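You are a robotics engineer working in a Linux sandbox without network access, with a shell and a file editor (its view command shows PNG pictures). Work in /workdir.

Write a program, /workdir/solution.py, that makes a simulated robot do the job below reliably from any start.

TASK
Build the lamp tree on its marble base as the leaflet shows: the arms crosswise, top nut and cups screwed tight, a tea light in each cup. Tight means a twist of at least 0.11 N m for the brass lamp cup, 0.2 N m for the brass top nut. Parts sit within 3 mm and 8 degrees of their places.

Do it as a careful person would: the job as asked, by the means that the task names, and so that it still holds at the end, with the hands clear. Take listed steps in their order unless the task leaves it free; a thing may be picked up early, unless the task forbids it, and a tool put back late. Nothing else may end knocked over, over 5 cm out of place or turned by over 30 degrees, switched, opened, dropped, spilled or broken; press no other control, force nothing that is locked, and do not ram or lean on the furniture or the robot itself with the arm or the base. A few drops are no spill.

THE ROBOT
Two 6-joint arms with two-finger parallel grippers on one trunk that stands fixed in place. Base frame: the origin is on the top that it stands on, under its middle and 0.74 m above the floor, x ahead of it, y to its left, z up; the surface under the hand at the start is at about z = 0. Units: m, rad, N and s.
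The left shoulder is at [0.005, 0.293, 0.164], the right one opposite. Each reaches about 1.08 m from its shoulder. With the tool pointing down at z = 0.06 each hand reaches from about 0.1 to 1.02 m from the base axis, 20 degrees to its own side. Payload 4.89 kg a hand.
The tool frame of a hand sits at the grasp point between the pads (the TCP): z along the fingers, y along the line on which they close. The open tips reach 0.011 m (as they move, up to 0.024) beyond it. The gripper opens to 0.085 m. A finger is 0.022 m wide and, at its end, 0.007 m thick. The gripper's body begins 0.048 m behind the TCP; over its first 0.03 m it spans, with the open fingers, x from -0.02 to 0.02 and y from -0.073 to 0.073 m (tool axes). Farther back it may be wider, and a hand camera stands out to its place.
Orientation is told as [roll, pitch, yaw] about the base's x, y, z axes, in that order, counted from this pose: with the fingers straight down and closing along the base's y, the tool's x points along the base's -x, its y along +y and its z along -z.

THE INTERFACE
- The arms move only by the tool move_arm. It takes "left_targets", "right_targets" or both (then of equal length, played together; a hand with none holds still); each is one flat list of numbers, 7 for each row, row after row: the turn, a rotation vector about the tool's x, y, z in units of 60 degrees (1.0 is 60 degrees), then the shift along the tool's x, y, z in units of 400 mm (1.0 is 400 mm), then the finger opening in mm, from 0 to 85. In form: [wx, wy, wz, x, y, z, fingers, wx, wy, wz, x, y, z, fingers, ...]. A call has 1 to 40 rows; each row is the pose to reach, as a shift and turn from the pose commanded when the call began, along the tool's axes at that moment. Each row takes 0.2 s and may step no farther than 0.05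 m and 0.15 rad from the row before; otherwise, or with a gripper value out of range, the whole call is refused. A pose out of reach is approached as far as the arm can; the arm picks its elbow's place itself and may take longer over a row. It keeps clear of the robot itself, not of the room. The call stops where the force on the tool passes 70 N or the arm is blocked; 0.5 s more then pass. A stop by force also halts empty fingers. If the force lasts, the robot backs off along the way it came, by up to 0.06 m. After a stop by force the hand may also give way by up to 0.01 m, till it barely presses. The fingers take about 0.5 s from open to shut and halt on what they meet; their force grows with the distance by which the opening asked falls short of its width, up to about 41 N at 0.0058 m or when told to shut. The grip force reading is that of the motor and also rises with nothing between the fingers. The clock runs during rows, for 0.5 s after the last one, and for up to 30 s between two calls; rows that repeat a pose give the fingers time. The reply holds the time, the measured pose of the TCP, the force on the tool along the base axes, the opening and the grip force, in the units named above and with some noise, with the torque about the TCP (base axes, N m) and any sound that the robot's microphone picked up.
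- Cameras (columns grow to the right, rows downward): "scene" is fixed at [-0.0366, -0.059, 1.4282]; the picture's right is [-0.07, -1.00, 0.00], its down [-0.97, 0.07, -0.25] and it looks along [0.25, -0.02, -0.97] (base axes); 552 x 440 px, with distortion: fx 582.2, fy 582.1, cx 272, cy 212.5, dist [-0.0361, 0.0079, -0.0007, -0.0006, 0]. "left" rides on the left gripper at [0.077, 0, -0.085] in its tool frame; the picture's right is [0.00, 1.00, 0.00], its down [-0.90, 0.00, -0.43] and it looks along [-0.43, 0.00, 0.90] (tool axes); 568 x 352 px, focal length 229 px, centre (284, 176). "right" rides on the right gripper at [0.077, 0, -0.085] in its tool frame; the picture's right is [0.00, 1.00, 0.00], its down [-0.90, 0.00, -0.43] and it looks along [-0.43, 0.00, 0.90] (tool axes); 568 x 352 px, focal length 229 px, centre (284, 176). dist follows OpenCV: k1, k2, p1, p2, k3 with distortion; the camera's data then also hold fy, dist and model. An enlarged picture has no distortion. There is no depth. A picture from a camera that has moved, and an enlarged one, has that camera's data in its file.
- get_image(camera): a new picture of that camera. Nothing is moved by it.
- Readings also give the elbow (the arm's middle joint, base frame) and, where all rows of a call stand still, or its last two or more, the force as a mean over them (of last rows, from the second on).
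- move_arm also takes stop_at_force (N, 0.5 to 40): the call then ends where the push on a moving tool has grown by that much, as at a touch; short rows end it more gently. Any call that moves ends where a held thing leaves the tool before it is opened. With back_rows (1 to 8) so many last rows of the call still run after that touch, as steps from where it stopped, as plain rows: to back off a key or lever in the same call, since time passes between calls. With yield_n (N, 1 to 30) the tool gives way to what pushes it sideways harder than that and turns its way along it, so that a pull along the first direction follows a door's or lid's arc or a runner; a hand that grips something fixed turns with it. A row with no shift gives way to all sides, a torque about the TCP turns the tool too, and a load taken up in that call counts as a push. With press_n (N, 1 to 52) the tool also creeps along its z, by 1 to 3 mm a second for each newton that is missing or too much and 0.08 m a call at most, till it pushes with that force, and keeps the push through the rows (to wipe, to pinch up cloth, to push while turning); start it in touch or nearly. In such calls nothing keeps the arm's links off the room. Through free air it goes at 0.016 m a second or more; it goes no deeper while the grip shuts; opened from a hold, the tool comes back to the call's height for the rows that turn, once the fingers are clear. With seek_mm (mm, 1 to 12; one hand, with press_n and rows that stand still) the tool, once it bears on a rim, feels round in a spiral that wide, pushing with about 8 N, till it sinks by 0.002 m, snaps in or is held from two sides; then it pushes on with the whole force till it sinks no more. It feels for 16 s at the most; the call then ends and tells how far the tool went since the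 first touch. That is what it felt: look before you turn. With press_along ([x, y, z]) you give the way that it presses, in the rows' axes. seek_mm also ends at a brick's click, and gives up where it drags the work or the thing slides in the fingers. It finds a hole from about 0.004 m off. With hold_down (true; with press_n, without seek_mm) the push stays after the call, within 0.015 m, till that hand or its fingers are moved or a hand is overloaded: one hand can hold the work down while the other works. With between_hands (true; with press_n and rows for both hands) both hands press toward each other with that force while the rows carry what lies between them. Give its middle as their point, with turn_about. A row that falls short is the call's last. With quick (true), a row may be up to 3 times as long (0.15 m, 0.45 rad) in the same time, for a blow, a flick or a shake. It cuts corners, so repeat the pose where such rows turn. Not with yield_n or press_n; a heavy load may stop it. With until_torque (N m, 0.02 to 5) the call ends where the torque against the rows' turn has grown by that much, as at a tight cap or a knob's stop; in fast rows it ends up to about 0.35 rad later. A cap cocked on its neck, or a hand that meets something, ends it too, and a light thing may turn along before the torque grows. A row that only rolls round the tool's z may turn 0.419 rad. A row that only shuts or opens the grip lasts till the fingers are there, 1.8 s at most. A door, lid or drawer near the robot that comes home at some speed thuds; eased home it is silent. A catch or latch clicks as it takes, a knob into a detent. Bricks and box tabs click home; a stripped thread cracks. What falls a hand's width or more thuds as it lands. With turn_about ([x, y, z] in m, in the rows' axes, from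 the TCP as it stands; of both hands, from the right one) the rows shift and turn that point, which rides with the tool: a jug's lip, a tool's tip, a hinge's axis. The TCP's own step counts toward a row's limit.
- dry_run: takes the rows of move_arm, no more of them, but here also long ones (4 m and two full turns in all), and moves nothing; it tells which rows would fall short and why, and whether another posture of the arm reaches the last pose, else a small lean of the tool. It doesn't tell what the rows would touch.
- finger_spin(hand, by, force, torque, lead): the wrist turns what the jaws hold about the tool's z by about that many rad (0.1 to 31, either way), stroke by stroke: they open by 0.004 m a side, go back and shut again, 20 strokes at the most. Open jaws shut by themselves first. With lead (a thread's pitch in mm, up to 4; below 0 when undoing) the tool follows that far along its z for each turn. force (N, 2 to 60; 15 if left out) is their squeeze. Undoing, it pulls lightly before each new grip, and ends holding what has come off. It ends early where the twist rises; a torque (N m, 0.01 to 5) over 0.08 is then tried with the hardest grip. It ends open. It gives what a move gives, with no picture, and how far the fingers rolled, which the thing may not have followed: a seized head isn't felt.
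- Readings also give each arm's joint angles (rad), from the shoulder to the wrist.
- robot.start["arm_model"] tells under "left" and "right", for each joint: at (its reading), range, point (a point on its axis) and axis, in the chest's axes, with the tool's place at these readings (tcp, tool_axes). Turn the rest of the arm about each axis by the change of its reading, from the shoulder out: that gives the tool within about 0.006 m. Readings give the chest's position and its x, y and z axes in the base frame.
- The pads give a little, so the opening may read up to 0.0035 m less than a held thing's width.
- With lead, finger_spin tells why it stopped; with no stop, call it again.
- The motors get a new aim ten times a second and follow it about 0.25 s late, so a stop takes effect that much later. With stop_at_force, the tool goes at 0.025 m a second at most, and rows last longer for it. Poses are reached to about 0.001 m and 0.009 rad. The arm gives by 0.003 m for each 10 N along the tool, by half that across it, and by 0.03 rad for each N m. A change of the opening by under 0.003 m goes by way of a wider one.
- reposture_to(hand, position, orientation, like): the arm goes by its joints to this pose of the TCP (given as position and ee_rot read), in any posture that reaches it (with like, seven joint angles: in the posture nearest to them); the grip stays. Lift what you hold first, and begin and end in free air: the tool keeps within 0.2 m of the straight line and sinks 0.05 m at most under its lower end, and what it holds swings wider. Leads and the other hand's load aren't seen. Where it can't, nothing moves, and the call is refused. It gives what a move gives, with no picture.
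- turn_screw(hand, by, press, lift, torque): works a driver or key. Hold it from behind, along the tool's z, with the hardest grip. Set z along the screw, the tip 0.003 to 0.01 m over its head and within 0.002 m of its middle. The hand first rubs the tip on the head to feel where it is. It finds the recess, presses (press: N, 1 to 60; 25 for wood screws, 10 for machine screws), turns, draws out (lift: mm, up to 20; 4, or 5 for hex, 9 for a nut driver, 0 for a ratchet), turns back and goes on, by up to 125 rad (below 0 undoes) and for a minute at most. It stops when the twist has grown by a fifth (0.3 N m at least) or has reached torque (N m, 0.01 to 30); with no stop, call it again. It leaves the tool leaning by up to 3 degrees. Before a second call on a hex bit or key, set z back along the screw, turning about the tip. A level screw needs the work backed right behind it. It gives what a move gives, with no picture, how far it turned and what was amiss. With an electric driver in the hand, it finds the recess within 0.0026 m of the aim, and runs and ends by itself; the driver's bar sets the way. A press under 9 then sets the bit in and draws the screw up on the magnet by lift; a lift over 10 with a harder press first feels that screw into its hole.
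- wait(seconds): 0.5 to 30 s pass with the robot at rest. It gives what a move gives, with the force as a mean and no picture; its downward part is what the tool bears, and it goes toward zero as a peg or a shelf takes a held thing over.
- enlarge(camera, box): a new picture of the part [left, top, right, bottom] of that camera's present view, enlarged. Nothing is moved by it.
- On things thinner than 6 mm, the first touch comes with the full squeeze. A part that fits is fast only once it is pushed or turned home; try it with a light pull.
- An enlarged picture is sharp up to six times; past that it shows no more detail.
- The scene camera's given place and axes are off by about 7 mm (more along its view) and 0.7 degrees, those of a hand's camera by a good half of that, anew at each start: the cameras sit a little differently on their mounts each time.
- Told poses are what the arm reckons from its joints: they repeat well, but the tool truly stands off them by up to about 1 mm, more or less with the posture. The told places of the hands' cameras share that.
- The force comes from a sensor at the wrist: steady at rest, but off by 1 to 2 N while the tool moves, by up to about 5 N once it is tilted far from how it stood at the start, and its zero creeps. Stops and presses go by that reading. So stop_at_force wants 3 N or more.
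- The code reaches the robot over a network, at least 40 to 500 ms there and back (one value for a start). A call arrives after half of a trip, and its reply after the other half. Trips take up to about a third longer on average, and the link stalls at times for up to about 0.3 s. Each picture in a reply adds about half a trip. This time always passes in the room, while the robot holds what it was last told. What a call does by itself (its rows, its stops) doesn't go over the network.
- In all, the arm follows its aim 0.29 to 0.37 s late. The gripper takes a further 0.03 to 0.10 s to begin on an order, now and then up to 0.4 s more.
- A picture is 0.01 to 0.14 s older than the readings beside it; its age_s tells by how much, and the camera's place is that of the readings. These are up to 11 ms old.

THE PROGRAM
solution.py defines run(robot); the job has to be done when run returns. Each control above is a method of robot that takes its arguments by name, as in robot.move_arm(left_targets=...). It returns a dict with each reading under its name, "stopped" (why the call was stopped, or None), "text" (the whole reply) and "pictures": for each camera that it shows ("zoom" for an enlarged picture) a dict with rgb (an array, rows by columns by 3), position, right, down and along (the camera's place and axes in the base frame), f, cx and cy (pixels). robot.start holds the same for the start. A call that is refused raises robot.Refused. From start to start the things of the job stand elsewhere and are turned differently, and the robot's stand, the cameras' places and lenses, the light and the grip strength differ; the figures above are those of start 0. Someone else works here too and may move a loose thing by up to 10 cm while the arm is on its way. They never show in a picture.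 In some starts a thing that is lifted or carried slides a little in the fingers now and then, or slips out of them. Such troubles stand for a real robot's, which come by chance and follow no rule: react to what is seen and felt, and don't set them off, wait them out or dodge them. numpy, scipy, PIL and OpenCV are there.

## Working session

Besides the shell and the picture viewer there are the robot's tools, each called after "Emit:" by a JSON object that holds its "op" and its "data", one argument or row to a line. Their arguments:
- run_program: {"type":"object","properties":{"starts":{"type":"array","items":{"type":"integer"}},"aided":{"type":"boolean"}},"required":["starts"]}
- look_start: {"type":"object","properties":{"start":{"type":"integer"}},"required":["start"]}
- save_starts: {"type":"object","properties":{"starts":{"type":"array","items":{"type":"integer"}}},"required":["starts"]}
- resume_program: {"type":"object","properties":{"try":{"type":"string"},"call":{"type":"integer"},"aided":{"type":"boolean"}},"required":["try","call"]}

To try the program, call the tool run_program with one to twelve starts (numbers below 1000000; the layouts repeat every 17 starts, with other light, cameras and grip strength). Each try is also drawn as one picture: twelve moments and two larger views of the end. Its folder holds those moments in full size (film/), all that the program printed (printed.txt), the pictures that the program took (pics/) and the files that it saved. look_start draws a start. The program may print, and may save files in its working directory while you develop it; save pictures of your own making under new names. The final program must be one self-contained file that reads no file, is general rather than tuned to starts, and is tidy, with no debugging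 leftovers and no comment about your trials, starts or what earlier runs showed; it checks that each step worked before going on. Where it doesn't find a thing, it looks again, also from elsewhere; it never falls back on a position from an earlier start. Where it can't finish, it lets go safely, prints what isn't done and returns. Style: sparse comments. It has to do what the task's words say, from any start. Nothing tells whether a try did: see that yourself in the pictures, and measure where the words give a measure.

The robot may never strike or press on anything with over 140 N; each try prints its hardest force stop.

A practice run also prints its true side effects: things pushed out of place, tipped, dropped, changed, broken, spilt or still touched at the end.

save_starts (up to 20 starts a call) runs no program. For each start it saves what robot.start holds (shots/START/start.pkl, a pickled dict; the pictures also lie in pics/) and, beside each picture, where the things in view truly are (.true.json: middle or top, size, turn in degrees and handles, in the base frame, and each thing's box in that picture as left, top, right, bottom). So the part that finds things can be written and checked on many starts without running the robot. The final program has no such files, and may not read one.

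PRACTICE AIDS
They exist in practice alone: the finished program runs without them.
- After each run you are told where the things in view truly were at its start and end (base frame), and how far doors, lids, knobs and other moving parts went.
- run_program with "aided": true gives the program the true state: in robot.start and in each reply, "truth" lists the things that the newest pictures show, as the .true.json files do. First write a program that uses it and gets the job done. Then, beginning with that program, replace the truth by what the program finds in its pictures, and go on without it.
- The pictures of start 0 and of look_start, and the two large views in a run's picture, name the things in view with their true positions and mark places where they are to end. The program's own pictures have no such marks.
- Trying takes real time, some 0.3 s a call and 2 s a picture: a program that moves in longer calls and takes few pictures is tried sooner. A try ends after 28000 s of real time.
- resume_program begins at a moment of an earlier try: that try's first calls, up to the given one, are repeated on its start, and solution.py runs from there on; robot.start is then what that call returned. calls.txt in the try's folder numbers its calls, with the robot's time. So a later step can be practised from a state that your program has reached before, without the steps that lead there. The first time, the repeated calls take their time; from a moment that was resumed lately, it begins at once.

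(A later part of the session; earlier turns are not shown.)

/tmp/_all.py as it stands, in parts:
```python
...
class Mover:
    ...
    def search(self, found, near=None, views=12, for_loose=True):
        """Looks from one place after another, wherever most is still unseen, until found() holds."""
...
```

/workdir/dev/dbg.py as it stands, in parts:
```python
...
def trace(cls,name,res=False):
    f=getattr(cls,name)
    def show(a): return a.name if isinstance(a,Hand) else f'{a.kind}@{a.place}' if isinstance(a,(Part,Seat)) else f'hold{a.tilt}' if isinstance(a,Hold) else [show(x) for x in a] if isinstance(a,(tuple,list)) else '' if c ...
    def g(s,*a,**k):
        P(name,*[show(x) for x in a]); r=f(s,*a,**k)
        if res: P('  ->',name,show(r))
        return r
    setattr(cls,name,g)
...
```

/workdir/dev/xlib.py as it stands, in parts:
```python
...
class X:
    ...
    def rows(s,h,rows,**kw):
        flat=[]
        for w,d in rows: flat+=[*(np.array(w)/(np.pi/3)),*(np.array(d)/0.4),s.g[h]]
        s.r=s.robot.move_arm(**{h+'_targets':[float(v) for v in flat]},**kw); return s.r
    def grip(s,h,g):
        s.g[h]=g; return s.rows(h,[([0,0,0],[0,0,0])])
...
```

```bash
cd /workdir && cat > dev/tt.py <<'EOF'
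import sys,re
for r in sys.argv[1:]:
    print('==',r); on=False; out=[]
    for l in open(f'/workdir/runs/{r}/trace.txt'):
        h=l[:l.find(']')+1]; b=l[len(h):].strip()
        if b.startswith('screw'): on=True; print(h,b[:60]); continue
        if b.startswith('-> screw') or b.startswith('TROUBLE'): on=False; print('   ',' '.join(out)[:900]); out=[]; print(h,b[:90]); continue
        if not on: continue
        if b.startswith('>> tighten'): out.append('\n    TIGHTEN'); continue
        m=re.search(r'^(mv|wt).*\] \[(.*?)\] F \[(.*?)\] T \[(.*?)\] w (\S+) (\S+)',b)
        if m: out.append(f"{m[1][0]}{'!' if 'stopped' in b else ''}({m[2].split(',')[2].strip()}:{m[4].split(',')[2].strip()})"+(f'g{m[6]}' if "1 {}" in b else ''))
EOF
python dev/tt.py 017_start1 017_start4 017_start2 017_start7 | cut -c1-700
```

```text
== 017_start1
    
[ 407.1 c252 p61] TROUBLE <run_path>.Trouble: the top nut slipped out of the fingers [('left', array([ 0.228
[ 471.3 c294 p73] screw left top nut@[ 0.3009 -0.0199  0.157 ] [np.float64(0.0
    m!(-0.492:-0.09) 
    TIGHTEN m(1.962:0.08)g38.5 w(1.962:0.04) m!(1.682:-0.21) w(1.695:0.09) m!(1.677:-0.19) w(1.686:-0.09) m!(1.546:0.01) w(1.55:0.01) m!(1.537:-0.2) w(1.545:-0.01) m!(1.533:-0.25) w(1.541:-0.07) m!(1.522:-0.2) w(1.529:0.0) m!(1.517:-0.19) w(1.524:-0.06) m!(1.513:-0.22) w(1.517:0.04) m!(1.882:-0.04) 
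    TIGHTEN m(1.962:0.17)g39.5 w(1.962:0.15) m!(1.897:-0.08) w(1.901:-0.07) m!(1.864:-0.08) w(1.871:0.15) m!(1.866:-0.03) w(1.871:0.06) m!(1.859:-0.21) w(1.866:0.11) m!(1.855:-0.22) w(1.86:-0.03) m!(1.831:-0.18) w(1.841:-0.11) m!(1.825:-0.12) w(1.833:0.08) m!(1.822:-0.13) w(1.829:0.11) m!(1.862:-0.03) 
    TIGHTEN m(1.96:-0.13)g39.0 w(1.96:-0.02) m!(1.871:-0.01) w(1.873:0.16) m!(1.862:-0.23) w(1.869:-0.1) m!(1.843:-0.12) w(1.848:0.01) m!(1.836:-0.19) w(1.843:0.01) m!(1.831:-0.21) w(1.841:0.05) m!(1.829:-0.19) w(1.838:0.1) m!(1.827:-0.16) w(1.836:-0.06) m!(1.82:-0.15) w(1.829
[1421.8 c867 p73] -> screw 7.65
[1483.4 c908 p80] screw left cup@[0.3175 0.08   0.087 ] [np.float64(0.009), np
    m!(-0.136:-0.12) 
    TIGHTEN m(0.922:0.03)g38.6 w(0.922:0.02) m!(0.639:0.02) w(0.639:0.01) m!(0.635:-0.02) w(0.635:-0.04) m!(0.63:-0.04) w(0.632:-0.04) m!(0.627:-0.04) w(0.628:-0.05) m!(0.622:-0.03) w(0.623:-0.06) m!(0.618:-0.05) w(0.618:-0.06) m!(0.613:-0.06) w(0.615:-0.06) m!(0.607:-0.06) w(0.609:-0.06) m!(0.908:-0.18) 
    TIGHTEN m(0.918:0.19)g38.9 w(0.918:0.04) m!(0.839:0.05) w(0.841:0.03) m!(0.833:-0.12) w(0.834:-0.15) m!(0.817:-0.19) w(0.824:-0.19) m!(0.806:-0.19) w(0.81:-0.17) m!(0.796:-0.19) w(0.797:-0.16) m!(0.784:-0.16) w(0.785:-0.17) m!(0.775:-0.12) w(0.777:-0.15) m!(0.766:-0.11) w(0.768:-0.12) m!(0.897:-0.2) 
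    TIGHTEN m(0.916:0.0)g38.5 w(0.916:0.0) m!(0.827:-0.09) w(0.829:-0.09) m!(0.822:-0.07) w(0.824:-0.07) m!(0.817:-0.06) w(0.818:-0.06) m!(0.812:-0.07) w(0.813:-0.09) m!(0.808:-0.06) w(0.808:-0.06) m!(0.803:-0.04) w(0.805:-0.05) m!(0.799:-0.02) w(0.801:-0.04) m!(0.796:
[7358.1 c5110 p80] TROUBLE <run_path>.Trouble: the cup turns without getting tight [('left', array([0.3174, 0
    
[7523.5 c5218 p116] TROUBLE <run_path>.Trouble: the place of the cup was not found [('left', array([ 0.3966,  
    
[7658.3 c5306 p148] TROUBLE <run_path>.Trouble: the place of the cup was not found [('left', array([ 0.3951,  
    
[7790.4 c5393 p180] TROUBLE <run_path>.Trouble: the place of the cup was not found [('left', array([ 0.3959,  
    
[7927.8 c5485 p214] TROUBLE <run_path>.Trouble: the place of the cup was not found [('left', array([ 0.3967,  
    
[8062.0 c5574 p246] TROUBLE <run_path>.Trouble: the place of the cup was not found [('left', array([ 0.3955,  
== 017_start4
[ 453.7 c294 p69] screw left top nut@[ 0.1831 -0.0388  0.157 ] [np.float64(0.0
    m!(-1.841:-0.15) 
    TIGHTEN m(0.789:-0.01)g32.8 w(0.789:-0.03) m(-0.007:0.12) w(-0.009:0.06) m!(0.569:-0.04) 
    TIGHTEN m(0.784:-0.02)g33.2 w(0.784:-0.02) m!(0.55:-0.05) w(0.555:0.04) m!(0.543:-0.12) w(0.548:0.0) m!(0.173:-0.02) w(0.176:0.02) m!(0.156:-0.06) w(0.159:-0.01) m(-0.002:0.18) w(-0.005:0.11) m!(0.517:-0.06) 
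    TIGHTEN w(0.787:0.0) m(0.789:0.0)g32.5 w(0.789:0.02) m!(0.532:-0.03) w(0.534:0.01) m(0.0:0.21) w(-0.002:0.17) m!(0.507:-0.03) 
    TIGHTEN m(0.791:0.0)g32.6 w(0.791:0.01) m!(0.496:-0.09) w(0.501:0.02) m!(0.492:-0.06) w(0.498:0.0) m(-0.005:0.22) w(-0.005:0.19) m!(0.487:-0.04) 
    TIGHTEN m(0.782:0.02)g32.7 w(0.782:0.03) m!(0.461:-0.1) w(0.466:0.03) m!(0.457:-0.06) w(0.463:0.0) m!(0.455:-0.06) w(0.459:0.01) m!(0.065:-0.03) w(0.068:0.06) m(-0.01:0.26) w(-0.012:0.14) m!(0.468:-0.05) 
    TIGHTEN m(0.784:-0.01)g32.9 w(0.784:0.01) m!(0.445:-0.11) w(0.452:0.0) m!(0.436:-
[ 934.0 c538 p69] -> screw 7.47
[ 999.2 c583 p78] screw right cup@[0.209  0.0577 0.087 ] [np.float64(0.011), n
    m!(-0.761:-0.12) 
    TIGHTEN m(0.786:0.0)g31.8 w(0.786:0.01) m!(0.542:-0.02) w(0.542:-0.03) m!(0.53:-0.18) w(0.532:-0.14) m!(0.347:-0.08) w(0.349:-0.08) m!(0.333:-0.2) w(0.34:-0.18) m!(0.316:-0.16) w(0.318:-0.18) m!(0.313:-0.03) w(0.314:-0.03) m!(0.309:-0.01) w(0.309:-0.02) m!(0.306:0.01) w(0.306:-0.01) m!(0.761:-0.19) 
    TIGHTEN m(0.787:0.01)g32.3 w(0.787:0.02) m!(0.775:-0.17) w(0.777:-0.14) m!(0.766:-0.2) w(0.766:-0.09) m!(0.745:-0.19) w(0.749:-0.17) m!(0.737:-0.13) w(0.737:-0.11) m!(0.725:-0.15) w(0.727:-0.12) m!(0.712:-0.19) w(0.717:-0.14) m!(0.709:-0.08) w(0.711:-0.05) m!(0.705:-0.1) w(0.707:-0.06) m!(0.771:-0.21) 
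    TIGHTEN m(0.785:0.01)g32.7 w(0.785:0.01) m!(0.763:-0.13) w(0.764:-0.13) m!(0.749:-0.16) w(0.758:-0.17) m!(0.733:-0.16) w(0.737:-0.16) m!(0.723:-0.18) w(0.726:-0.14) m!(0.716:-0.08) w(0.717:-0.09) m!(0.712:-0.04) w(0.714:-0.04) m!(0.707:-0.07) w(0.709:-0.03) m!(0.70
[4805.0 c3459 p78] TROUBLE <run_path>.Trouble: the cup turns without getting tight [('left', array([0.3304, 0
[4928.0 c3542 p104] screw left cup@[ 0.1528 -0.1076  0.087 ] [np.float64(0.007),
    m!(0.154:-0.21) 
    TIGHTEN m(1.574:-0.02)g32.4 w(1.574:-0.02) m!(1.468:-0.22) w(1.471:-0.19) m!(1.206:-0.19) w(1.208:-0.05) m!(1.198:-0.16) w(1.199:-0.17) m!(1.183:-0.22) w(1.187:-0.2) m!(1.175:-0.2) w(1.177:-0.17) m!(1.166:-0.15) w(1.168:-0.15) m!(1.157:-0.15) w(1.161:-0.16) m!(1.148:-0.18) w(1.152:-0.17) m!(1.557:-0.09) 
    TIGHTEN m(1.571:-0.02)g32.4 w(1.571:-0.02) m!(1.562:-0.11) w(1.565:-0.1) m!(1.557:-0.13) w(1.56:-0.11) m!(1.546:-0.14) w(1.555:-0.12) m!(1.542:-0.13) w(1.55:-0.13) m!(1.534:-0.21) w(1.541:-0.2) m!(1.52:-0.21) w(1.525:-0.18) m!(1.496:-0.21) w(1.497:-0.17) m!(1.463:-0.21) w(1.466:-0.2) m!(1.557:-0.09) 
    TIGHTEN m(1.572:0.0)g32.3 w(1.572:0.0) m!(1.564:-0.12) w(1.567:-0.1) m!(1.555:-0.12) w(1.559:-0.1) m!(1.546:-0.13) w(1.555:-0.12) m!(1.541:-0.13) w(1.55:-0.11) m!(1.534:-0.2) w(1.543:-0.12) m!(1.527:-0.21) w(1.532:-0.2) m!(1.508:-0.18) w(1.51:-0.16) m!(1.492:-0.2
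[7025.8 c5046 p104] -> screw 5.204
    
[7160.1 c5145 p134] TROUBLE <run_path>.Trouble: the place of the cup was not found [('left', array([ 0.1526, -
    
[7267.9 c5230 p165] TROUBLE <run_path>.Trouble: the place of the cup was not found [('left', array([ 0.153 , -
    
[7371.3 c5313 p196] TROUBLE <run_path>.Trouble: the place of the cup was not found [('left', array([ 0.1524, -
    
[7483.9 c5396 p227] TROUBLE <run_path>.Trouble: the place of the cup was not found [('left', array([ 0.287 ,  
    
[7595.4 c5482 p260] TROUBLE <run_path>.Trouble: the place of the cup was not found [('left', array([ 0.2879,  
    
[7716.6 c5566 p293] TROUBLE <run_path>.Trouble: the place of the cup was not found [('left', array([ 0.2872,  
== 017_start2
    
[ 310.4 c198 p47] TROUBLE <run_path>.Trouble: the green bead jammed on its way down [('left', array([ 0.3283
    
[ 370.2 c235 p52] TROUBLE <run_path>.Trouble: the green bead jammed on its way down [('left', array([ 0.3284
    
[ 514.4 c326 p67] TROUBLE <run_path>.Trouble: the top nut slipped out of the fingers [('left', array([ 0.329
[ 766.2 c477 p115] screw left top nut@[0.3248 0.0991 0.157 ] [np.float64(0.009)
    m!(-1.089:-0.07) 
    TIGHTEN m(1.178:0.01)g24.7 w(1.178:0.05) m!(0.628:0.02) w(0.632:0.1) m(0.389:0.19) w(0.389:0.16) m!(0.918:-0.06) 
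    TIGHTEN w(1.176:0.02) m(1.176:0.07)g25.4 w(1.176:0.03) m(0.382:0.19) w(0.382:0.18) m!(-0.278:-0.02) 
    TIGHTEN m(1.183:0.03)g24.9 w(1.183:0.03) m(0.387:0.23) w(0.386:0.15) m!(-0.71:-0.02) 
    TIGHTEN m(1.174:0.03)g24.8 w(1.174:0.06) m!(0.841:-0.03) w(0.846:0.05) m!(0.827:-0.11) w(0.832:0.01) m(0.391:0.23) w(0.389:0.21) m!(0.838:-0.03) 
    TIGHTEN m(1.18:0.04)g24.7 w(1.18:0.03) m!(0.798:-0.02) w(0.803:0.01) m(0.392:0.3) w(0.391:0.14) m!(0.827:-0.03) 
    TIGHTEN m(1.176:0.03)g25.2 w(1.176:0.02) m(0.389:0.28) w(0.386:0.22) m!(1.142:-0.04) 
    TIGHTEN m(1.18:0.05)g24.8 w(1.18:0.06) m(0.393:0.25) w(0.389:0.27) m!(1.155:-0.05) 
    TIGHTEN m(1.182:0.04)g24.8 w(1.182:0.05) m(0.386:0.26) w(0.384:0.21) m!(1.114:-0.05) 
    TIGHTEN m(1.18:0.02)g24.5 w(1.
[1493.3 c837 p115] TROUBLE <run_path>.Trouble: the top nut turns without getting tight [('left', array([0.324
    
[1607.3 c902 p140] TROUBLE <run_path>.Trouble: no top nut was found [('left', array([ 0.3294,  0.4805,  0.549
    
[1717.4 c967 p164] TROUBLE <run_path>.Trouble: no top nut was found [('left', array([ 0.4398,  0.0797,  0.379
    
[1833.7 c1030 p184] TROUBLE <run_path>.Trouble: no top nut was found [('left', array([ 0.2196,  0.34  ,  0.380
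    
[1955.2 c1096 p207] TROUBLE <run_path>.Trouble: no top nut was found [('left', array([ 0.3292,  0.4803,  0.550
== 017_start7
[ 401.1 c273 p65] screw right top nut@[ 0.2559 -0.0628  0.157 ] [np.float64(0.
    m!(1.182:-0.13) 
    TIGHTEN m(-2.618:-0.01)g32.9 w(-2.618:-0.01) m!(-2.993:-0.12) w(-2.988:-0.02) m!(-3.009:-0.13) w(-3.004:0.0) m!(-3.02:-0.15) w(-3.012:-0.06) m!(-3.043:-0.13) w(-3.042:0.04) m!(-3.056:-0.09) w(-3.053:-0.04) m!(-3.061:-0.06) w(-3.06:0.02) m!(-3.066:-0.07) w(-3.061:-0.06) m!(-3.077:-0.07) w(-3.074:-0.07) m!(-2.698:-0.07) 
    TIGHTEN m(-2.619:0.04)g32.8 w(-2.619:-0.05) m(2.871:0.23) w(2.871:0.15) m!(-2.744:-0.07) 
    TIGHTEN m(-2.613:-0.03)g33.3 w(-2.613:-0.07) m!(-2.717:-0.1) w(-2.712:0.13) m!(-2.721:-0.09) w(-2.712:-0.06) m!(-2.728:-0.1) w(-2.723:-0.03) m!(-2.731:-0.1) w(-2.726:-0.04) m!(-2.733:-0.1) w(-2.731:0.14) m!(-2.738:-0.1) w(-2.733:-0.02) m(2.877:0.09) w(2.875:0.02) m!(1.938:-0.06) 
    TIGHTEN m(-2.623:0.03)g33.2 w(-2.623:-0.12) m(2.87:0.05) w(2.866:0.0) m!(2.349:-0.04) 
    TIGHTEN m(-2.616:-0.07)g33.2 w(-2.618:-0.09) m(2.871:0.14) w(2.869:0.04) m!(3.093:-0
[ 826.3 c480 p65] TROUBLE <run_path>.Trouble: the top nut turns without getting tight [('left', array([0.330
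    
[ 937.4 c549 p92] TROUBLE <run_path>.Trouble: no top nut was found [('left', array([ 0.3304,  0.6794,  0.380
```

```bash
cd /workdir && sed -n 322,334p runs/017_start6/calls.txt | cut -c1-150; grep -n "until_torque" runs/017_start2/calls.txt | head -12 | cut -c1-120; grep -m2 "torque grew" runs/017_start6/trace.txt | cut -c170-700;  grep -m3 "torque grew" runs/017_start2/trace.txt | cut -c1-100; cat dev/xlib.py | head -50
```

```text
322 531.7 s move_arm
323 533.0 s wait
324 534.1 s move_arm
325 535.3 s wait
326 536.6 s move_arm
327 541.3 s move_arm
328 542.5 s move_arm
329 544.8 s move_arm
330 546.1 s wait
331 547.4 s move_arm
332 548.6 s wait
333 555.9 s move_arm
334 557.2 s wait
d in row 19 (left hand): the torque grew by the amount asked; the commanded pose is now the measured one | stopped in row 19 (left hand): the torque grew by the amount asked; the commanded pose is now the measured one
| stopped in row 19 (left hand): the torque grew by the amount asked; the commanded pose is now the measured one | stopped in row 19 (left hand): the torque grew by the amount asked; the commanded pose is now the measured one
[ 924.8 c542 p115]    mv left 34 {'until_torque': 0.12} [0.3245, 0.0994, 0.1838] [0.0, 0.005, -1.089
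[ 940.6 c550 p115]    mv left 40 {'until_torque': np.float64(0.28)} [0.3251, 0.0989, 0.1844] [0.0, 0
[ 962.4 c558 p115]    mv left 34 {'until_torque': 0.12} [0.3252, 0.0992, 0.1843] [0.002, 0.005, 0.91
import numpy as np, pickle, cv2
from scipy.spatial.transform import Rotation as Rot
R0=np.diag([-1.,1,-1])
def rot(v): return Rot.from_rotvec(v).as_matrix()
def Rz(a): return rot([0,0,a])
def ori(yaw,tilt=0): return Rz(yaw)@rot([0,-tilt,0])@R0   # tilt>0: fingers point away from the camera side (camera low)
class X:
    def __init__(s,robot):
        s.robot=robot; s.r=robot.start; s.g={'left':85,'right':85}; s.log=[]; s.truth={}
    def pose(s,h):
        return np.array(s.r[h+'_position']), Rot.from_euler('xyz',s.r[h+'_ee_rot']).as_matrix()@R0
    def brief(s,h,tag=''):
        r=s.r
        print(tag,h,'t',r['clock'],r[h+'_position'],r[h+'_ee_rot'],'F',r[h+'_ft_force'],'T',r[h+'_ft_torque'],'w',r[h+'_grip_width'],r[h+'_grasp_force'],'stop',r['stopped'])
        for l in r['text'].split('\n'):
            if not l.startswith(('left','right','chest','clock')): print('    >>',l)
    def move(s,h,p=None,R=None,g=None,step=0.045,hold=0,**kw):
        p0,Ra=s.pose(h)
        p=p0 if p is None else np.array(p,float); R=Ra if R is None else R
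        if g is not None: s.g[h]=g
        d=Ra.T@(p-p0); w=Rot.from_matrix(Ra.T@R).as_rotvec()
        n=max(1,int(np.ceil(max(np.linalg.norm(d)/step,np.linalg.norm(w)/0.14))))
        assert n+hold<=40,n
        rows=[]
        for i in list(range(1,n+1))+[n]*hold:
            rows+=[*(w*i/n/(np.pi/3)),*(d*i/n/0.4),s.g[h]]
        s.r=s.robot.move_arm(**{h+'_targets':[float(v) for v in rows]},**kw)
        if s.r['stopped']: s.brief(h,'STOP')
        return s.r
    def rows(s,h,rows,**kw):
        flat=[]
        for w,d in rows: flat+=[*(np.array(w)/(np.pi/3)),*(np.array(d)/0.4),s.g[h]]
        s.r=s.robot.move_arm(**{h+'_targets':[float(v) for v in flat]},**kw); return s.r
    def grip(s,h,g):
        s.g[h]=g; return s.rows(h,[([0,0,0],[0,0,0])])
    def fine(s,h,p,R):
        for k in range(2): s.move(h,p,R)
    def pic(s,h,tag=''):
        r=s.robot.get_image(camera=h); pc=r['pictures'][h]
        s.log.append(dict(tag=tag,pic=pc,hand=h,read={k:v for k,v in s.r.items() if k not in('pictures',)},truth=r.get('truth'))); s.lastpic=pc; s.truth=r.get('truth'); return pc
    def zoom(s,h,pt,size,tag=''):
        if h=='scene': c=s.robot.start['pictures']['scene']; q=np.array(pt)-c['position']; v=np.array([c['right']@q,c['down']@q,c['along']@q]); f,cx,cy=c['f'],c['cx'],c['cy']; W,H=552,440
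        else:
            p,R=s.pose(h); q=R.T@(np.array(pt)-p)-np.array([0.077,0,-0.085]); v=np.array([[0,1,0],[-0.903,0,-0.43],[-0.43,0,0.903]])@q; f,cx,cy=229.2,284,176; W,H=568,352
        u=f*v[0]/v[2]+cx; w=f*v[1]/v[2]+cy; hh=max(f*size/v[2]/2,H/12); hw=hh*W/H
        u=np.clip(u,hw,W-hw); w=np.clip(w,hh,H-hh)
        r=s.robot.enlarge(camera=h,box=[int(round(x)) for x in (u-hw,w-hh,u+hw,w+hh)]); pc=r['pictures']['zoom']
        s.log.append(dict(tag=tag,pic=pc,hand=h,read={k:v for k,v in s.r.items() if k not in('pictures',)},truth=r.get('truth'))); s.truth=r.get('truth'); return pc
    def save(s): pickle.dump(s.log,open('log.pkl','wb'))
```

```bash
cd /workdir && cat dev/xlib.py > solution.py && cat >> solution.py <<'EOF'
def run(robot):
    x=X(robot); h='left'
    def ty():
        t=[t for t in robot.get_image(camera=h)['truth'] if t['name']=='brass top nut']
        return (t[0]['yaw'],t[0]['centre'][2]) if t else None
    def roll(a,step=0.14):
        n=int(np.ceil(abs(a)/step)); return x.rows(h,[([0,0,a*(i+1)/n],[0,0,0]) for i in range(n)])
    def hy(): return round(np.degrees(x.r[h+'_ee_rot'][2]),1)
    def ex(r): return ' / '.join(l for l in r['text'].split('\n') if not l.startswith(('left','right','chest','clock','stops so')))
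    x.grip(h,36); print('start',x.r[h+'_position'],hy(),ty()); roll(1.3); x.grip(h,0); roll(-1.0); print('loosened',hy(),ty(),x.r[h+'_grasp_force'])
    for k in range(12):
        T=[roll(0.05)[h+'_ft_torque'][2] for _ in range(3)]
        print(hy(),T,ty())
    print('static',[robot.wait(seconds=.5)[h+'_ft_torque'][2] for _ in range(8)])
    for tq in (0.3,0.22):
        x.grip(h,0); roll(-1.0); print('loosened',hy(),ty()); x.grip(h,36); roll(-0.6)
        for k in range(2):
            t=x.r['clock']; x.r=robot.finger_spin(hand=h,by=1.0,force=15,torque=tq,lead=1.25); print('spin',tq,round(x.r['clock']-t),hy(),ty(),ex(x.r))
            if 'stopped' in ex(x.r): break
EOF
```

```text
(no output)
```

Emit:
{"op": "resume_program", "data": {
  "try": "017_start6",
  "call": 329,
  "aided": true
}}

```text
start 6: the program ran to its end; ended at 656 s after 78 calls; force stops 0; side effects: none; picture: runs/018_start6/film.png
truly, at the start (base frame, m): marble lamp base middle [0.347, 0.045, 0.084], turned 76.0 degrees; red bead middle [0.331, -0.115, 0.02], turned -108.0 degrees; long lamp arm middle [0.418, 0.307, 0.012], turned 92.0 degrees; tea light middle [0.337, -0.359, 0.009], turned -117.0 degrees; tea light middle [0.215, -0.102, 0.009], turned -43.0 degrees; green bead middle [0.193, 0.254, 0.028], turned 68.0 degrees; short lamp arm middle [0.329, 0.237, 0.012], turned 67.0 degrees; tea light middle [0.137, -0.197, 0.009], turned 172.0 degrees; tea light middle [0.357, -0.217, 0.009], turned 124.0 degrees; brass lamp cup middle [0.222, -0.182, 0.012], turned 165.0 degrees; brass lamp cup middle [0.221, -0.35, 0.012], turned 61.0 degrees; brass lamp cup middle [0.201, 0.106, 0.012], turned -144.0 degrees; brass lamp cup middle [0.276, -0.259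, 0.012], turned 147.0 degrees; brass top nut middle [0.222, 0.168, 0.023], turned 90.0 degrees; lamp tree leaflet middle [0.585, 0.0, 0.133], turned -90.0 degrees
truly, at the end (base frame, m): marble lamp base middle [0.347, 0.046, 0.084], turned 76.0 degrees; red bead middle [0.347, 0.046, 0.052], turned -109.0 degrees; long lamp arm middle [0.347, 0.046, 0.083], turned 75.0 degrees; tea light middle [0.337, -0.359, 0.009], turned -117.0 degrees; tea light middle [0.215, -0.102, 0.009], turned -43.0 degrees; green bead middle [0.347, 0.045, 0.114], turned 66.0 degrees; short lamp arm middle [0.347, 0.046, 0.153], turned -17.0 degrees; tea light middle [0.137, -0.197, 0.009], turned 172.0 degrees; tea light middle [0.357, -0.217, 0.009], turned 124.0 degrees; brass lamp cup middle [0.222, -0.182, 0.012], turned 165.0 degrees; brass lamp cup middle [0.221, -0.35, 0.012], turned 61.0 degrees; brass lamp cup middle [0.201, 0.106, 0.012], turned -144.0 degrees; brass lamp cup middle [0.276, -0.259, 0.012], turned 147.0 degrees; brass top nut middle [0.347, 0.046, 0.18], turned 44.0 degrees; lamp tree leaflet middle [0.585, 0.0, 0.133], turned -90.0 degrees
start [0.3471, 0.0456, 0.1836] 135.2 (49.0, 0.18)
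loosened 118.1 (106.0, 0.18) 32.8
109.7 [-0.02, 0.01, -0.03] (98.0, 0.18)
100.9 [0.0, 0.01, 0.01] (89.0, 0.18)
92.6 [-0.06, 0.02, 0.0] (81.0, 0.18)
84.2 [0.0, 0.0, 0.03] (72.0, 0.18)
75.6 [0.03, 0.03, 0.04] (64.0, 0.18)
66.9 [0.05, 0.03, 0.03] (55.0, 0.18)
58.6 [0.05, 0.1, 0.12] (47.0, 0.18)
50.0 [0.16, 0.17, 0.21] (41.0, 0.18)
41.7 [0.26, 0.33, 0.31] (36.0, 0.18)
32.8 [0.28, 0.22, 0.19] (36.0, 0.18)
24.4 [0.14, 0.18, 0.26] (35.0, 0.18)
15.8 [0.34, 0.33, 0.27] (34.0, 0.18)
static [0.19, 0.15, 0.14, 0.14, 0.1, 0.1, 0.11, 0.09]
loosened 72.5 (81.0, 0.18)
spin 0.3 8 49.5 (40.0, 0.18) fingers rolled: 0.995 / strokes: 1
spin 0.3 12 44.3 (36.0, 0.18) fingers rolled: 0.0 / strokes: 2 / stopped: the twist at the wrist rose to the torque asked for
loosened 101.5 (90.0, 0.18)
spin 0.22 13 99.2 (44.0, 0.18) fingers rolled: 0.733 / strokes: 2 / stopped: the twist at the wrist rose to the torque asked for
```

Emit:
{"op": "resume_program", "data": {
  "try": "017_start2",
  "call": 547,
  "aided": true
}}

```text
start 2: the program ran to its end; ended at 1056 s after 80 calls; force stops 0; side effects: none; picture: runs/019_start2/film.png
truly, at the start (base frame, m): marble lamp base middle [0.325, 0.099, 0.084], turned 84.0 degrees; red bead middle [0.226, 0.249, 0.02], turned -152.0 degrees; long lamp arm middle [0.484, 0.169, 0.012], turned 80.0 degrees; tea light middle [0.411, -0.132, 0.009], turned 49.0 degrees; tea light middle [0.206, -0.375, 0.009], turned -154.0 degrees; green bead middle [0.161, 0.115, 0.028], turned 15.0 degrees; short lamp arm middle [0.406, 0.379, 0.012], turned 6.0 degrees; tea light middle [0.463, -0.353, 0.009], turned 35.0 degrees; tea light middle [0.355, -0.012, 0.009], turned -17.0 degrees; brass lamp cup middle [0.251, -0.287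, 0.012], turned -111.0 degrees; brass lamp cup middle [0.263, -0.033, 0.012], turned 146.0 degrees; brass lamp cup middle [0.314, -0.146, 0.012], turned 90.0 degrees; brass lamp cup middle [0.42, -0.215, 0.012], turned -95.0 degrees; brass top nut middle [0.306, 0.223, 0.023], turned 140.0 degrees; lamp tree leaflet middle [0.634, 0.001, 0.133], turned -90.0 degrees; painted pine box middle [0.423, 0.5, 0.013], turned -88.0 degrees
truly, at the end (base frame, m): marble lamp base middle [0.325, 0.099, 0.084], turned 84.0 degrees; red bead middle [0.324, 0.098, 0.052], turned -154.0 degrees; long lamp arm middle [0.325, 0.099, 0.083], turned 81.0 degrees; tea light middle [0.411, -0.132, 0.009], turned 49.0 degrees; tea light middle [0.206, -0.375, 0.009], turned -154.0 degrees; green bead middle [0.324, 0.099, 0.114], turned 6.0 degrees; short lamp arm middle [0.325, 0.099, 0.153], turned -11.0 degrees; tea light middle [0.463, -0.353, 0.009], turned 35.0 degrees; tea light middle [0.355, -0.012, 0.009], turned -17.0 degrees; brass lamp cup middle [0.251, -0.287, 0.012], turned -111.0 degrees; brass lamp cup middle [0.263, -0.033, 0.012], turned 146.0 degrees; brass lamp cup middle [0.314, -0.146, 0.012], turned 90.0 degrees; brass lamp cup middle [0.42, -0.215, 0.012], turned -95.0 degrees; brass top nut middle [0.325, 0.099, 0.18], turned -134.0 degrees; lamp tree leaflet middle [0.634, 0.001, 0.133], turned -90.0 degrees; yellow pot middle [0.255, 0.463, 0.009], turned -90.0 degrees
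truly, parts that move: painted swivel lid turns from 0 (shut) to 135 (open) degrees: 130 at the start, 130 to 130 on the way, 130 at the end
start [0.3251, 0.0986, 0.1846] 67.5 (-117.0, 0.18)
loosened 50.4 (-60.0, 0.18) 25.1
42.0 [0.04, 0.02, 0.03] (-68.0, 0.18)
33.2 [0.01, 0.05, 0.03] (-77.0, 0.18)
24.7 [0.04, 0.05, 0.05] (-85.0, 0.18)
16.2 [0.05, 0.05, 0.07] (-94.0, 0.18)
7.4 [0.06, 0.07, 0.05] (-102.0, 0.18)
-1.0 [0.05, 0.07, 0.11] (-111.0, 0.18)
-9.3 [0.1, 0.1, 0.13] (-119.0, 0.18)
-18.3 [0.12, 0.14, 0.1] (-124.0, 0.18)
-26.5 [0.11, 0.15, 0.2] (-127.0, 0.18)
-34.8 [0.24, 0.24, 0.3] (-133.0, 0.18)
-43.6 [0.28, 0.24, 0.2] (-134.0, 0.18)
-52.3 [0.18, 0.15, 0.14] (-134.0, 0.18)
static [-0.01, 0.14, 0.05, -0.03, -0.03, 0.03, 0.12, 0.07]
loosened 4.8 (-76.0, 0.18)
spin 0.3 7 -18.3 (-129.0, 0.18) fingers rolled: 0.995 / strokes: 1
spin 0.3 8 -75.3 (-134.0, 0.18) fingers rolled: 0.995 / strokes: 1
loosened -18.4 (-77.0, 0.18)
spin 0.22 7 -41.0 (-130.0, 0.18) fingers rolled: 0.995 / strokes: 1
spin 0.22 16 -99.6 (-134.0, 0.18) fingers rolled: 0.995 / strokes: 2
```

```bash
cd /workdir && for s in 1 2; do grep -B14 -A40 -m1 "TROUBLE.*slipped" runs/017_start$s/trace.txt | grep -v " T after" | cut -c1-200 | head -24; grep -A20 -m1 "TROUBLE.*slipped" runs/017_start$s/trace.txt | grep "T after.*nut"; done
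```

```text
[ 376.8 c234 p58]    wt [0.3008, -0.0199, 0.1765] [0.0, 0.003, -0.105] F [0.0, 0.0, -0.6] T [0.01, -0.01, 0.02] w 0.0299 39.0
[ 378.1 c235 p58]    mv left 12 {'stop_at_force': 4.0} [0.301, -0.0201, 0.1676] [0.0, 0.003, -0.105] F [0.3, 0.2, 0.7] T [0.0, 0.05, 0.03] w 0.0299 38.4 | stopped in row 12 (left hand): the force on t
[ 381.4 c236 p58]    wt [0.301, -0.0201, 0.1676] [0.0, 0.003, -0.105] F [0.1, 0.2, 0.0] T [0.0, 0.02, 0.03] w 0.0299 39.2
[ 387.1 c240 p59]   fit short armx1 pics[59] sup 0.80 at [ 0.3009 -0.0199  0.1417] moved [-0.  -0.3 -0.3] err [-0.1  0.1 -0.8] tilt 0/0.0 dyaw -0.1 0.1s
[ 387.1 c240 p59]   -> install short arm@[ 0.3009 -0.0199  0.142 ]
[ 387.1 c240 p59] install top nut@[ 0.3009 -0.0196  0.157 ]
[ 387.1 c240 p59] search  [ 0.3009 -0.0196 -0.    ]
[ 387.1 c240 p59] search  None
[ 387.1 c240 p59] pick left top nut@[0.2278 0.0919 0.    ] hold0.0
[ 398.1 c248 p61]   fit top nutx1 pics[61] sup 0.97 at [0.2277 0.093  0.0011] moved [-0.1  1.1  1.1] err [-0.3  1.   1.1] tilt 0/0.0 0.1s
[ 398.1 c248 p61]     match top nut 0.91
[ 398.1 c248 p61]   fit top nutx1 pics[61] sup 0.92 at [0.2281 0.0927 0.    ] moved [-0.  0.  0.] err [0.1 0.7 0. ] tilt 0/0.0 0.0s
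[ 398.1 c248 p61]     match top nut 0.89
[ 405.6 c251 p61]   forget top nut [0.2281 0.0927 0.    ] err [0.1 0.7 0. ] tilt 0/0.0
[ 407.1 c252 p61] TROUBLE <run_path>.Trouble: the top nut slipped out of the fingers [('left', array([ 0.2281,  0.093 ,  0.0866, -0.524 ,  0.004 ]), 0.0), ('right', array([ 0.3301, -0.3207,  0.5487, -
[ 418.1 c256 p62] search  [ 0.3009 -0.0196 -0.    ]
[ 418.1 c256 p62] search  [0.2277 0.0926 0.    ]
[ 422.6 c260 p64]   fit top nutx1 pics[64] sup 0.39 at [ 0.2601  0.4552 -0.0001] moved [ 2.7 -2.9 -0.1] err [ 34.1 360.2  -0.1] tilt 0/0.0 0.1s
[ 422.6 c260 p64]     match top nut 0.44
[ 422.6 c261 p65]   fit top nutx1 pics[65] sup 0.36 at [ 0.261   0.5895 -0.0001] moved [ 1.8 -1.6 -0.1] err [ 35.  494.5  -0.1] tilt 0/0.0 0.1s
[ 422.6 c261 p65]     match top nut 0.38
[ 422.6 c262 p66]   fit top nutx1 pics[66] sup 0.33 at [ 0.2605  0.5224 -0.0001] moved [ 3.2 -3.  -0.1] err [ 34.5 427.4  -0.1] tilt 0/0.0 0.1s
[ 422.6 c262 p66]     match top nut 0.38
[ 422.6 c263 p67]   fit top nutx1 pics[67] sup 0.90 at [0.2269 0.0946 0.0003] moved [ 0.6 -0.2  0.3] err [ 0.9 -0.4  0.3] tilt 0/0.0 0.1s
[ 418.1 c256 p62]    T after brass top nut [0.226, 0.095, 0.023] tilt 0 yaw 162.0
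[ 484.3 c309 p65]   fit short armx1 pics[65] sup 0.76 at [0.3248 0.0989 0.1412] moved [ 0.2 -0.2 -0.8] err [-0.2 -0.1 -1.2] tilt 0/0.0 dyaw 0.3 0.2s
[ 484.3 c309 p65]   -> install short arm@[0.3248 0.0989 0.142 ]
[ 484.3 c309 p65] install top nut@[0.3246 0.0991 0.157 ]
[ 484.3 c309 p65] search  [ 0.3246  0.0991 -0.    ]
[ 484.3 c309 p65] search  None
[ 484.3 c309 p65] bring_nearer top nut ['left', 'right']
[ 484.3 c309 p65] free_spot right hold-0.3 ['left', 'right']
[ 484.3 c309 p65]   -> free_spot [array([ 0.345, -0.325,  0.   ]), np.float64(-0.0)]
[ 484.3 c309 p65] pick right top nut@[0.3067 0.223  0.    ] hold-0.3
[ 503.4 c320 p67]   fit top nutx1 pics[67] sup 0.94 at [ 0.3066  0.2231 -0.0004] moved [-0.1  0.1 -0.4] err [ 0.6  0.1 -0.4] tilt 0/0.0 0.1s
[ 503.4 c320 p67]     match top nut 0.90
[ 503.4 c320 p67]   fit top nutx1 pics[67] sup 0.95 at [ 0.3067  0.223  -0.    ] moved [ 0. -0. -0.] err [ 0.7 -0.  -0. ] tilt 0/0.0 0.1s
[ 503.4 c320 p67]     match top nut 0.90
[ 512.9 c325 p67]   forget top nut [ 0.3067  0.223  -0.    ] err [ 0.7 -0.  -0. ] tilt 0/0.0
[ 514.4 c326 p67] TROUBLE <run_path>.Trouble: the top nut slipped out of the fingers [('left', array([ 0.3299,  0.48  ,  0.5505,  0.002 , -0.005 ]), 0.0395), ('right', array([ 0.306 ,  0.2243,  0.0897
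[ 514.4 c327 p67]    mv left 1 {} [0.3299, 0.48, 0.5504] [0.002, 0.005, 0.002] F [0.1, -0.3, -0.1] T [0.06, 0.0, 0.02] w 0.0483 0.1 | stopped in row 1 (right hand): the held thing left the tool; the c
[ 524.8 c330 p68] search  [ 0.3246  0.0991 -0.    ]
[ 524.8 c330 p68] search  [0.3066 0.2231 0.    ]
[ 551.3 c344 p72]   fit top nutx1 pics[72] sup 0.37 at [0.2596 0.5324 0.0001] moved [ 3.6 -2.   0.1] err [-38.4 314.4   0.1] tilt 0/0.0 0.1s
[ 551.3 c344 p72]     match top nut 0.41
[ 551.3 c345 p73]   fit top nutx1 pics[73] sup 0.41 at [0.2596 0.5987 0.    ] moved [ 2. -3.  0.] err [-38.4 380.7   0. ] tilt 0/0.0 0.1s
[ 551.3 c345 p73]     match top nut 0.40
[ 567.7 c353 p76]   fit top nutx1 pics[76] sup 0.34 at [0.2597 0.4553 0.    ] moved [ 3.5 -5.1  0. ] err [-38.3 237.3   0. ] tilt 0/0.0 0.1s
[ 567.7 c353 p76]     match top nut 0.38
[ 524.8 c330 p68]    T after brass top nut [0.298, 0.218, 0.023] tilt 0 yaw 137.0
```

```bash
cd /workdir && grep -B32 -m1 "TROUBLE.*jammed" runs/017_start2/trace.txt | sed 's/stopped in row.*/STOP/' | cut -c1-210
```

```text
[ 255.4 c163 p43]   -> pick True
[ 255.4 c163 p43] aim left green bead@[0.3247 0.099  0.087 ]
[ 255.4 c163 p43] search  [ 0.3247  0.099  -0.    ]
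[ 261.1 c167 p44]   fit basex3 pics[44] sup 0.76 at [ 0.3249  0.0992 -0.    ] moved [0.1 0.3 0. ] err [-0.1  0.2  0.1] tilt 0/0.0 dyaw -0.3 0.2s
[ 267.7 c173 p46]   fit basex1 pics[45, 46] sup 0.81 at [ 0.3246  0.0992 -0.0006] moved [-0.2 -0.  -0.6] err [-0.4  0.2 -0.5] tilt 0/0.0 dyaw -0.3 0.2s
[ 267.7 c173 p46]   -> aim [np.float64(0.012), np.float64(0.785), np.float64(0.0)]
[ 269.6 c174 p46] inspect left
[ 270.8 c176 p47]   fit green beadx1 pics[47] sup 0.54 at [0.3254 0.1    0.1976] moved [0.7 0.6 1.7] err [-0.4 -0.7  0.1] tilt 3/0.9 0.1s
[ 270.8 c176 p47]   fit green beadx1 pics[47] sup 0.63 at [0.3255 0.0997 0.1996] moved [0.8 0.3 3.8] err [-0.1 -0.8  2.1] tilt 3/1.5 0.1s
[ 270.8 c176 p47]   fit green beadx1 pics[47] sup 0.56 at [0.326  0.1004 0.1989] moved [1.3 1.  3.1] err [-0.2 -0.7  1.4] tilt 3/0.4 0.1s
[ 270.8 c176 p47]   -> inspect True
[ 274.1 c178 p47] >> lower
[ 274.1 c179 p47]    mv left 22 {'stop_at_force': 4.0} [0.3286, 0.1027, 0.187] [0.003, 0.665, 0.785] F [1.4, -1.9, -1.8] T [0.1, 0.09, -0.04] w 0.035 25.0 | STOP
[ 278.7 c180 p47]    wt [0.3279, 0.1026, 0.1886] [0.0, 0.665, 0.784] F [3.0, -2.8, 0.1] T [0.11, 0.11, -0.11] w 0.035 24.7
[ 280.0 c181 p47]    mv left 1 {} [0.3282, 0.1025, 0.1883] [0.0, 0.665, 0.784] F [1.8, -2.4, 1.4] T [0.09, 0.11, -0.1] w 0.035 25.2 | None | 
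[ 281.1 c182 p47]    mv left 22 {'stop_at_force': 5.5} [0.3287, 0.1029, 0.1667] [-0.002, 0.665, 0.784] F [3.0, -3.2, 0.6] T [0.1, 0.08, -0.07] w 0.035 24.7 | None | 
[ 286.4 c183 p47]    wt [0.3288, 0.1029, 0.1665] [-0.002, 0.665, 0.784] F [3.2, -2.7, -0.2] T [0.05, 0.12, -0.05] w 0.035 24.3
[ 287.7 c184 p47]    mv left 1 {} [0.3285, 0.1024, 0.1665] [0.002, 0.663, 0.786] F [2.6, -1.9, -0.5] T [0.17, 0.07, -0.09] w 0.035 25.0 | None | 
[ 288.8 c185 p47]    mv left 11 {'stop_at_force': 5.5} [0.3284, 0.1027, 0.1248] [0.003, 0.665, 0.785] F [0.5, -1.3, -0.6] T [0.14, 0.16, -0.09] w 0.035 24.5 | None | 
[ 291.9 c186 p47]    wt [0.3284, 0.1027, 0.1248] [0.003, 0.665, 0.785] F [0.9, -1.0, -1.1] T [0.09, 0.2, -0.08] w 0.035 24.2
[ 293.2 c187 p47]    mv left 10 {'stop_at_force': 5.5} [0.3286, 0.1026, 0.1211] [0.002, 0.665, 0.785] F [0.4, -1.0, -0.6] T [0.09, 0.18, -0.11] w 0.035 24.5 | STOP
[ 295.4 c188 p47]    wt [0.3286, 0.1026, 0.1211] [0.003, 0.665, 0.785] F [0.6, -0.6, -0.3] T [0.08, 0.16, -0.09] w 0.035 25.1
[ 296.6 c189 p47]    mv left 1 {} [0.3286, 0.1026, 0.1211] [0.003, 0.665, 0.785] F [0.3, -1.0, -0.5] T [0.13, 0.14, -0.09] w 0.035 24.5 | None | 
[ 297.8 c190 p47]    mv left 6 {'stop_at_force': 7.0} [0.3287, 0.1027, 0.121] [0.003, 0.665, 0.785] F [0.3, -0.5, 0.2] T [0.13, 0.07, -0.04] w 0.035 24.8 | STOP
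[ 299.5 c191 p47]    wt [0.3287, 0.1026, 0.121] [0.003, 0.665, 0.785] F [0.2, -0.9, -0.1] T [0.16, 0.09, -0.08] w 0.035 24.6
[ 300.7 c192 p47]    mv left 1 {} [0.3287, 0.1026, 0.121] [0.003, 0.665, 0.785] F [0.2, -0.9, -0.2] T [0.16, 0.09, -0.08] w 0.035 24.6 | None | 
[ 301.9 c193 p47]    mv left 6 {'stop_at_force': 8.5} [0.3288, 0.1027, 0.1208] [0.003, 0.665, 0.785] F [0.4, -1.1, 0.5] T [0.15, 0.11, -0.09] w 0.035 24.5 | STOP
[ 303.7 c194 p47]    wt [0.3282, 0.1022, 0.1208] [0.003, 0.665, 0.785] F [0.8, -1.3, -0.2] T [0.15, 0.12, -0.07] w 0.035 25.0
[ 304.9 c195 p47]    mv left 1 {} [0.3282, 0.1023, 0.1208] [0.003, 0.665, 0.785] F [0.9, -1.2, -0.2] T [0.14, 0.15, -0.08] w 0.035 24.4 | None | 
[ 306.0 c196 p47]    mv left 6 {'stop_at_force': 10.0} [0.3283, 0.1027, 0.1204] [0.003, 0.665, 0.785] F [0.9, -0.7, 0.1] T [0.09, 0.22, -0.11] w 0.035 24.9 | STOP
[ 308.0 c197 p47]    wt [0.3283, 0.1027, 0.1205] [0.003, 0.665, 0.785] F [1.4, -0.8, -0.6] T [0.08, 0.26, -0.12] w 0.035 24.4
[ 309.2 c198 p47]    mv left 1 {} [0.3283, 0.1027, 0.1205] [0.003, 0.665, 0.785] F [1.5, -1.0, -0.7] T [0.11, 0.27, -0.14] w 0.035 24.4 | None | 
[ 310.4 c198 p47] TROUBLE <run_path>.Trouble: the green bead jammed on its way down [('left', array([ 0.3283,  0.1027,  0.1205,  0.7831, -0.665 ]), 0.035), ('right', array([ 0.3299, -0.3196,  0.5506, -0.004 ,  
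```

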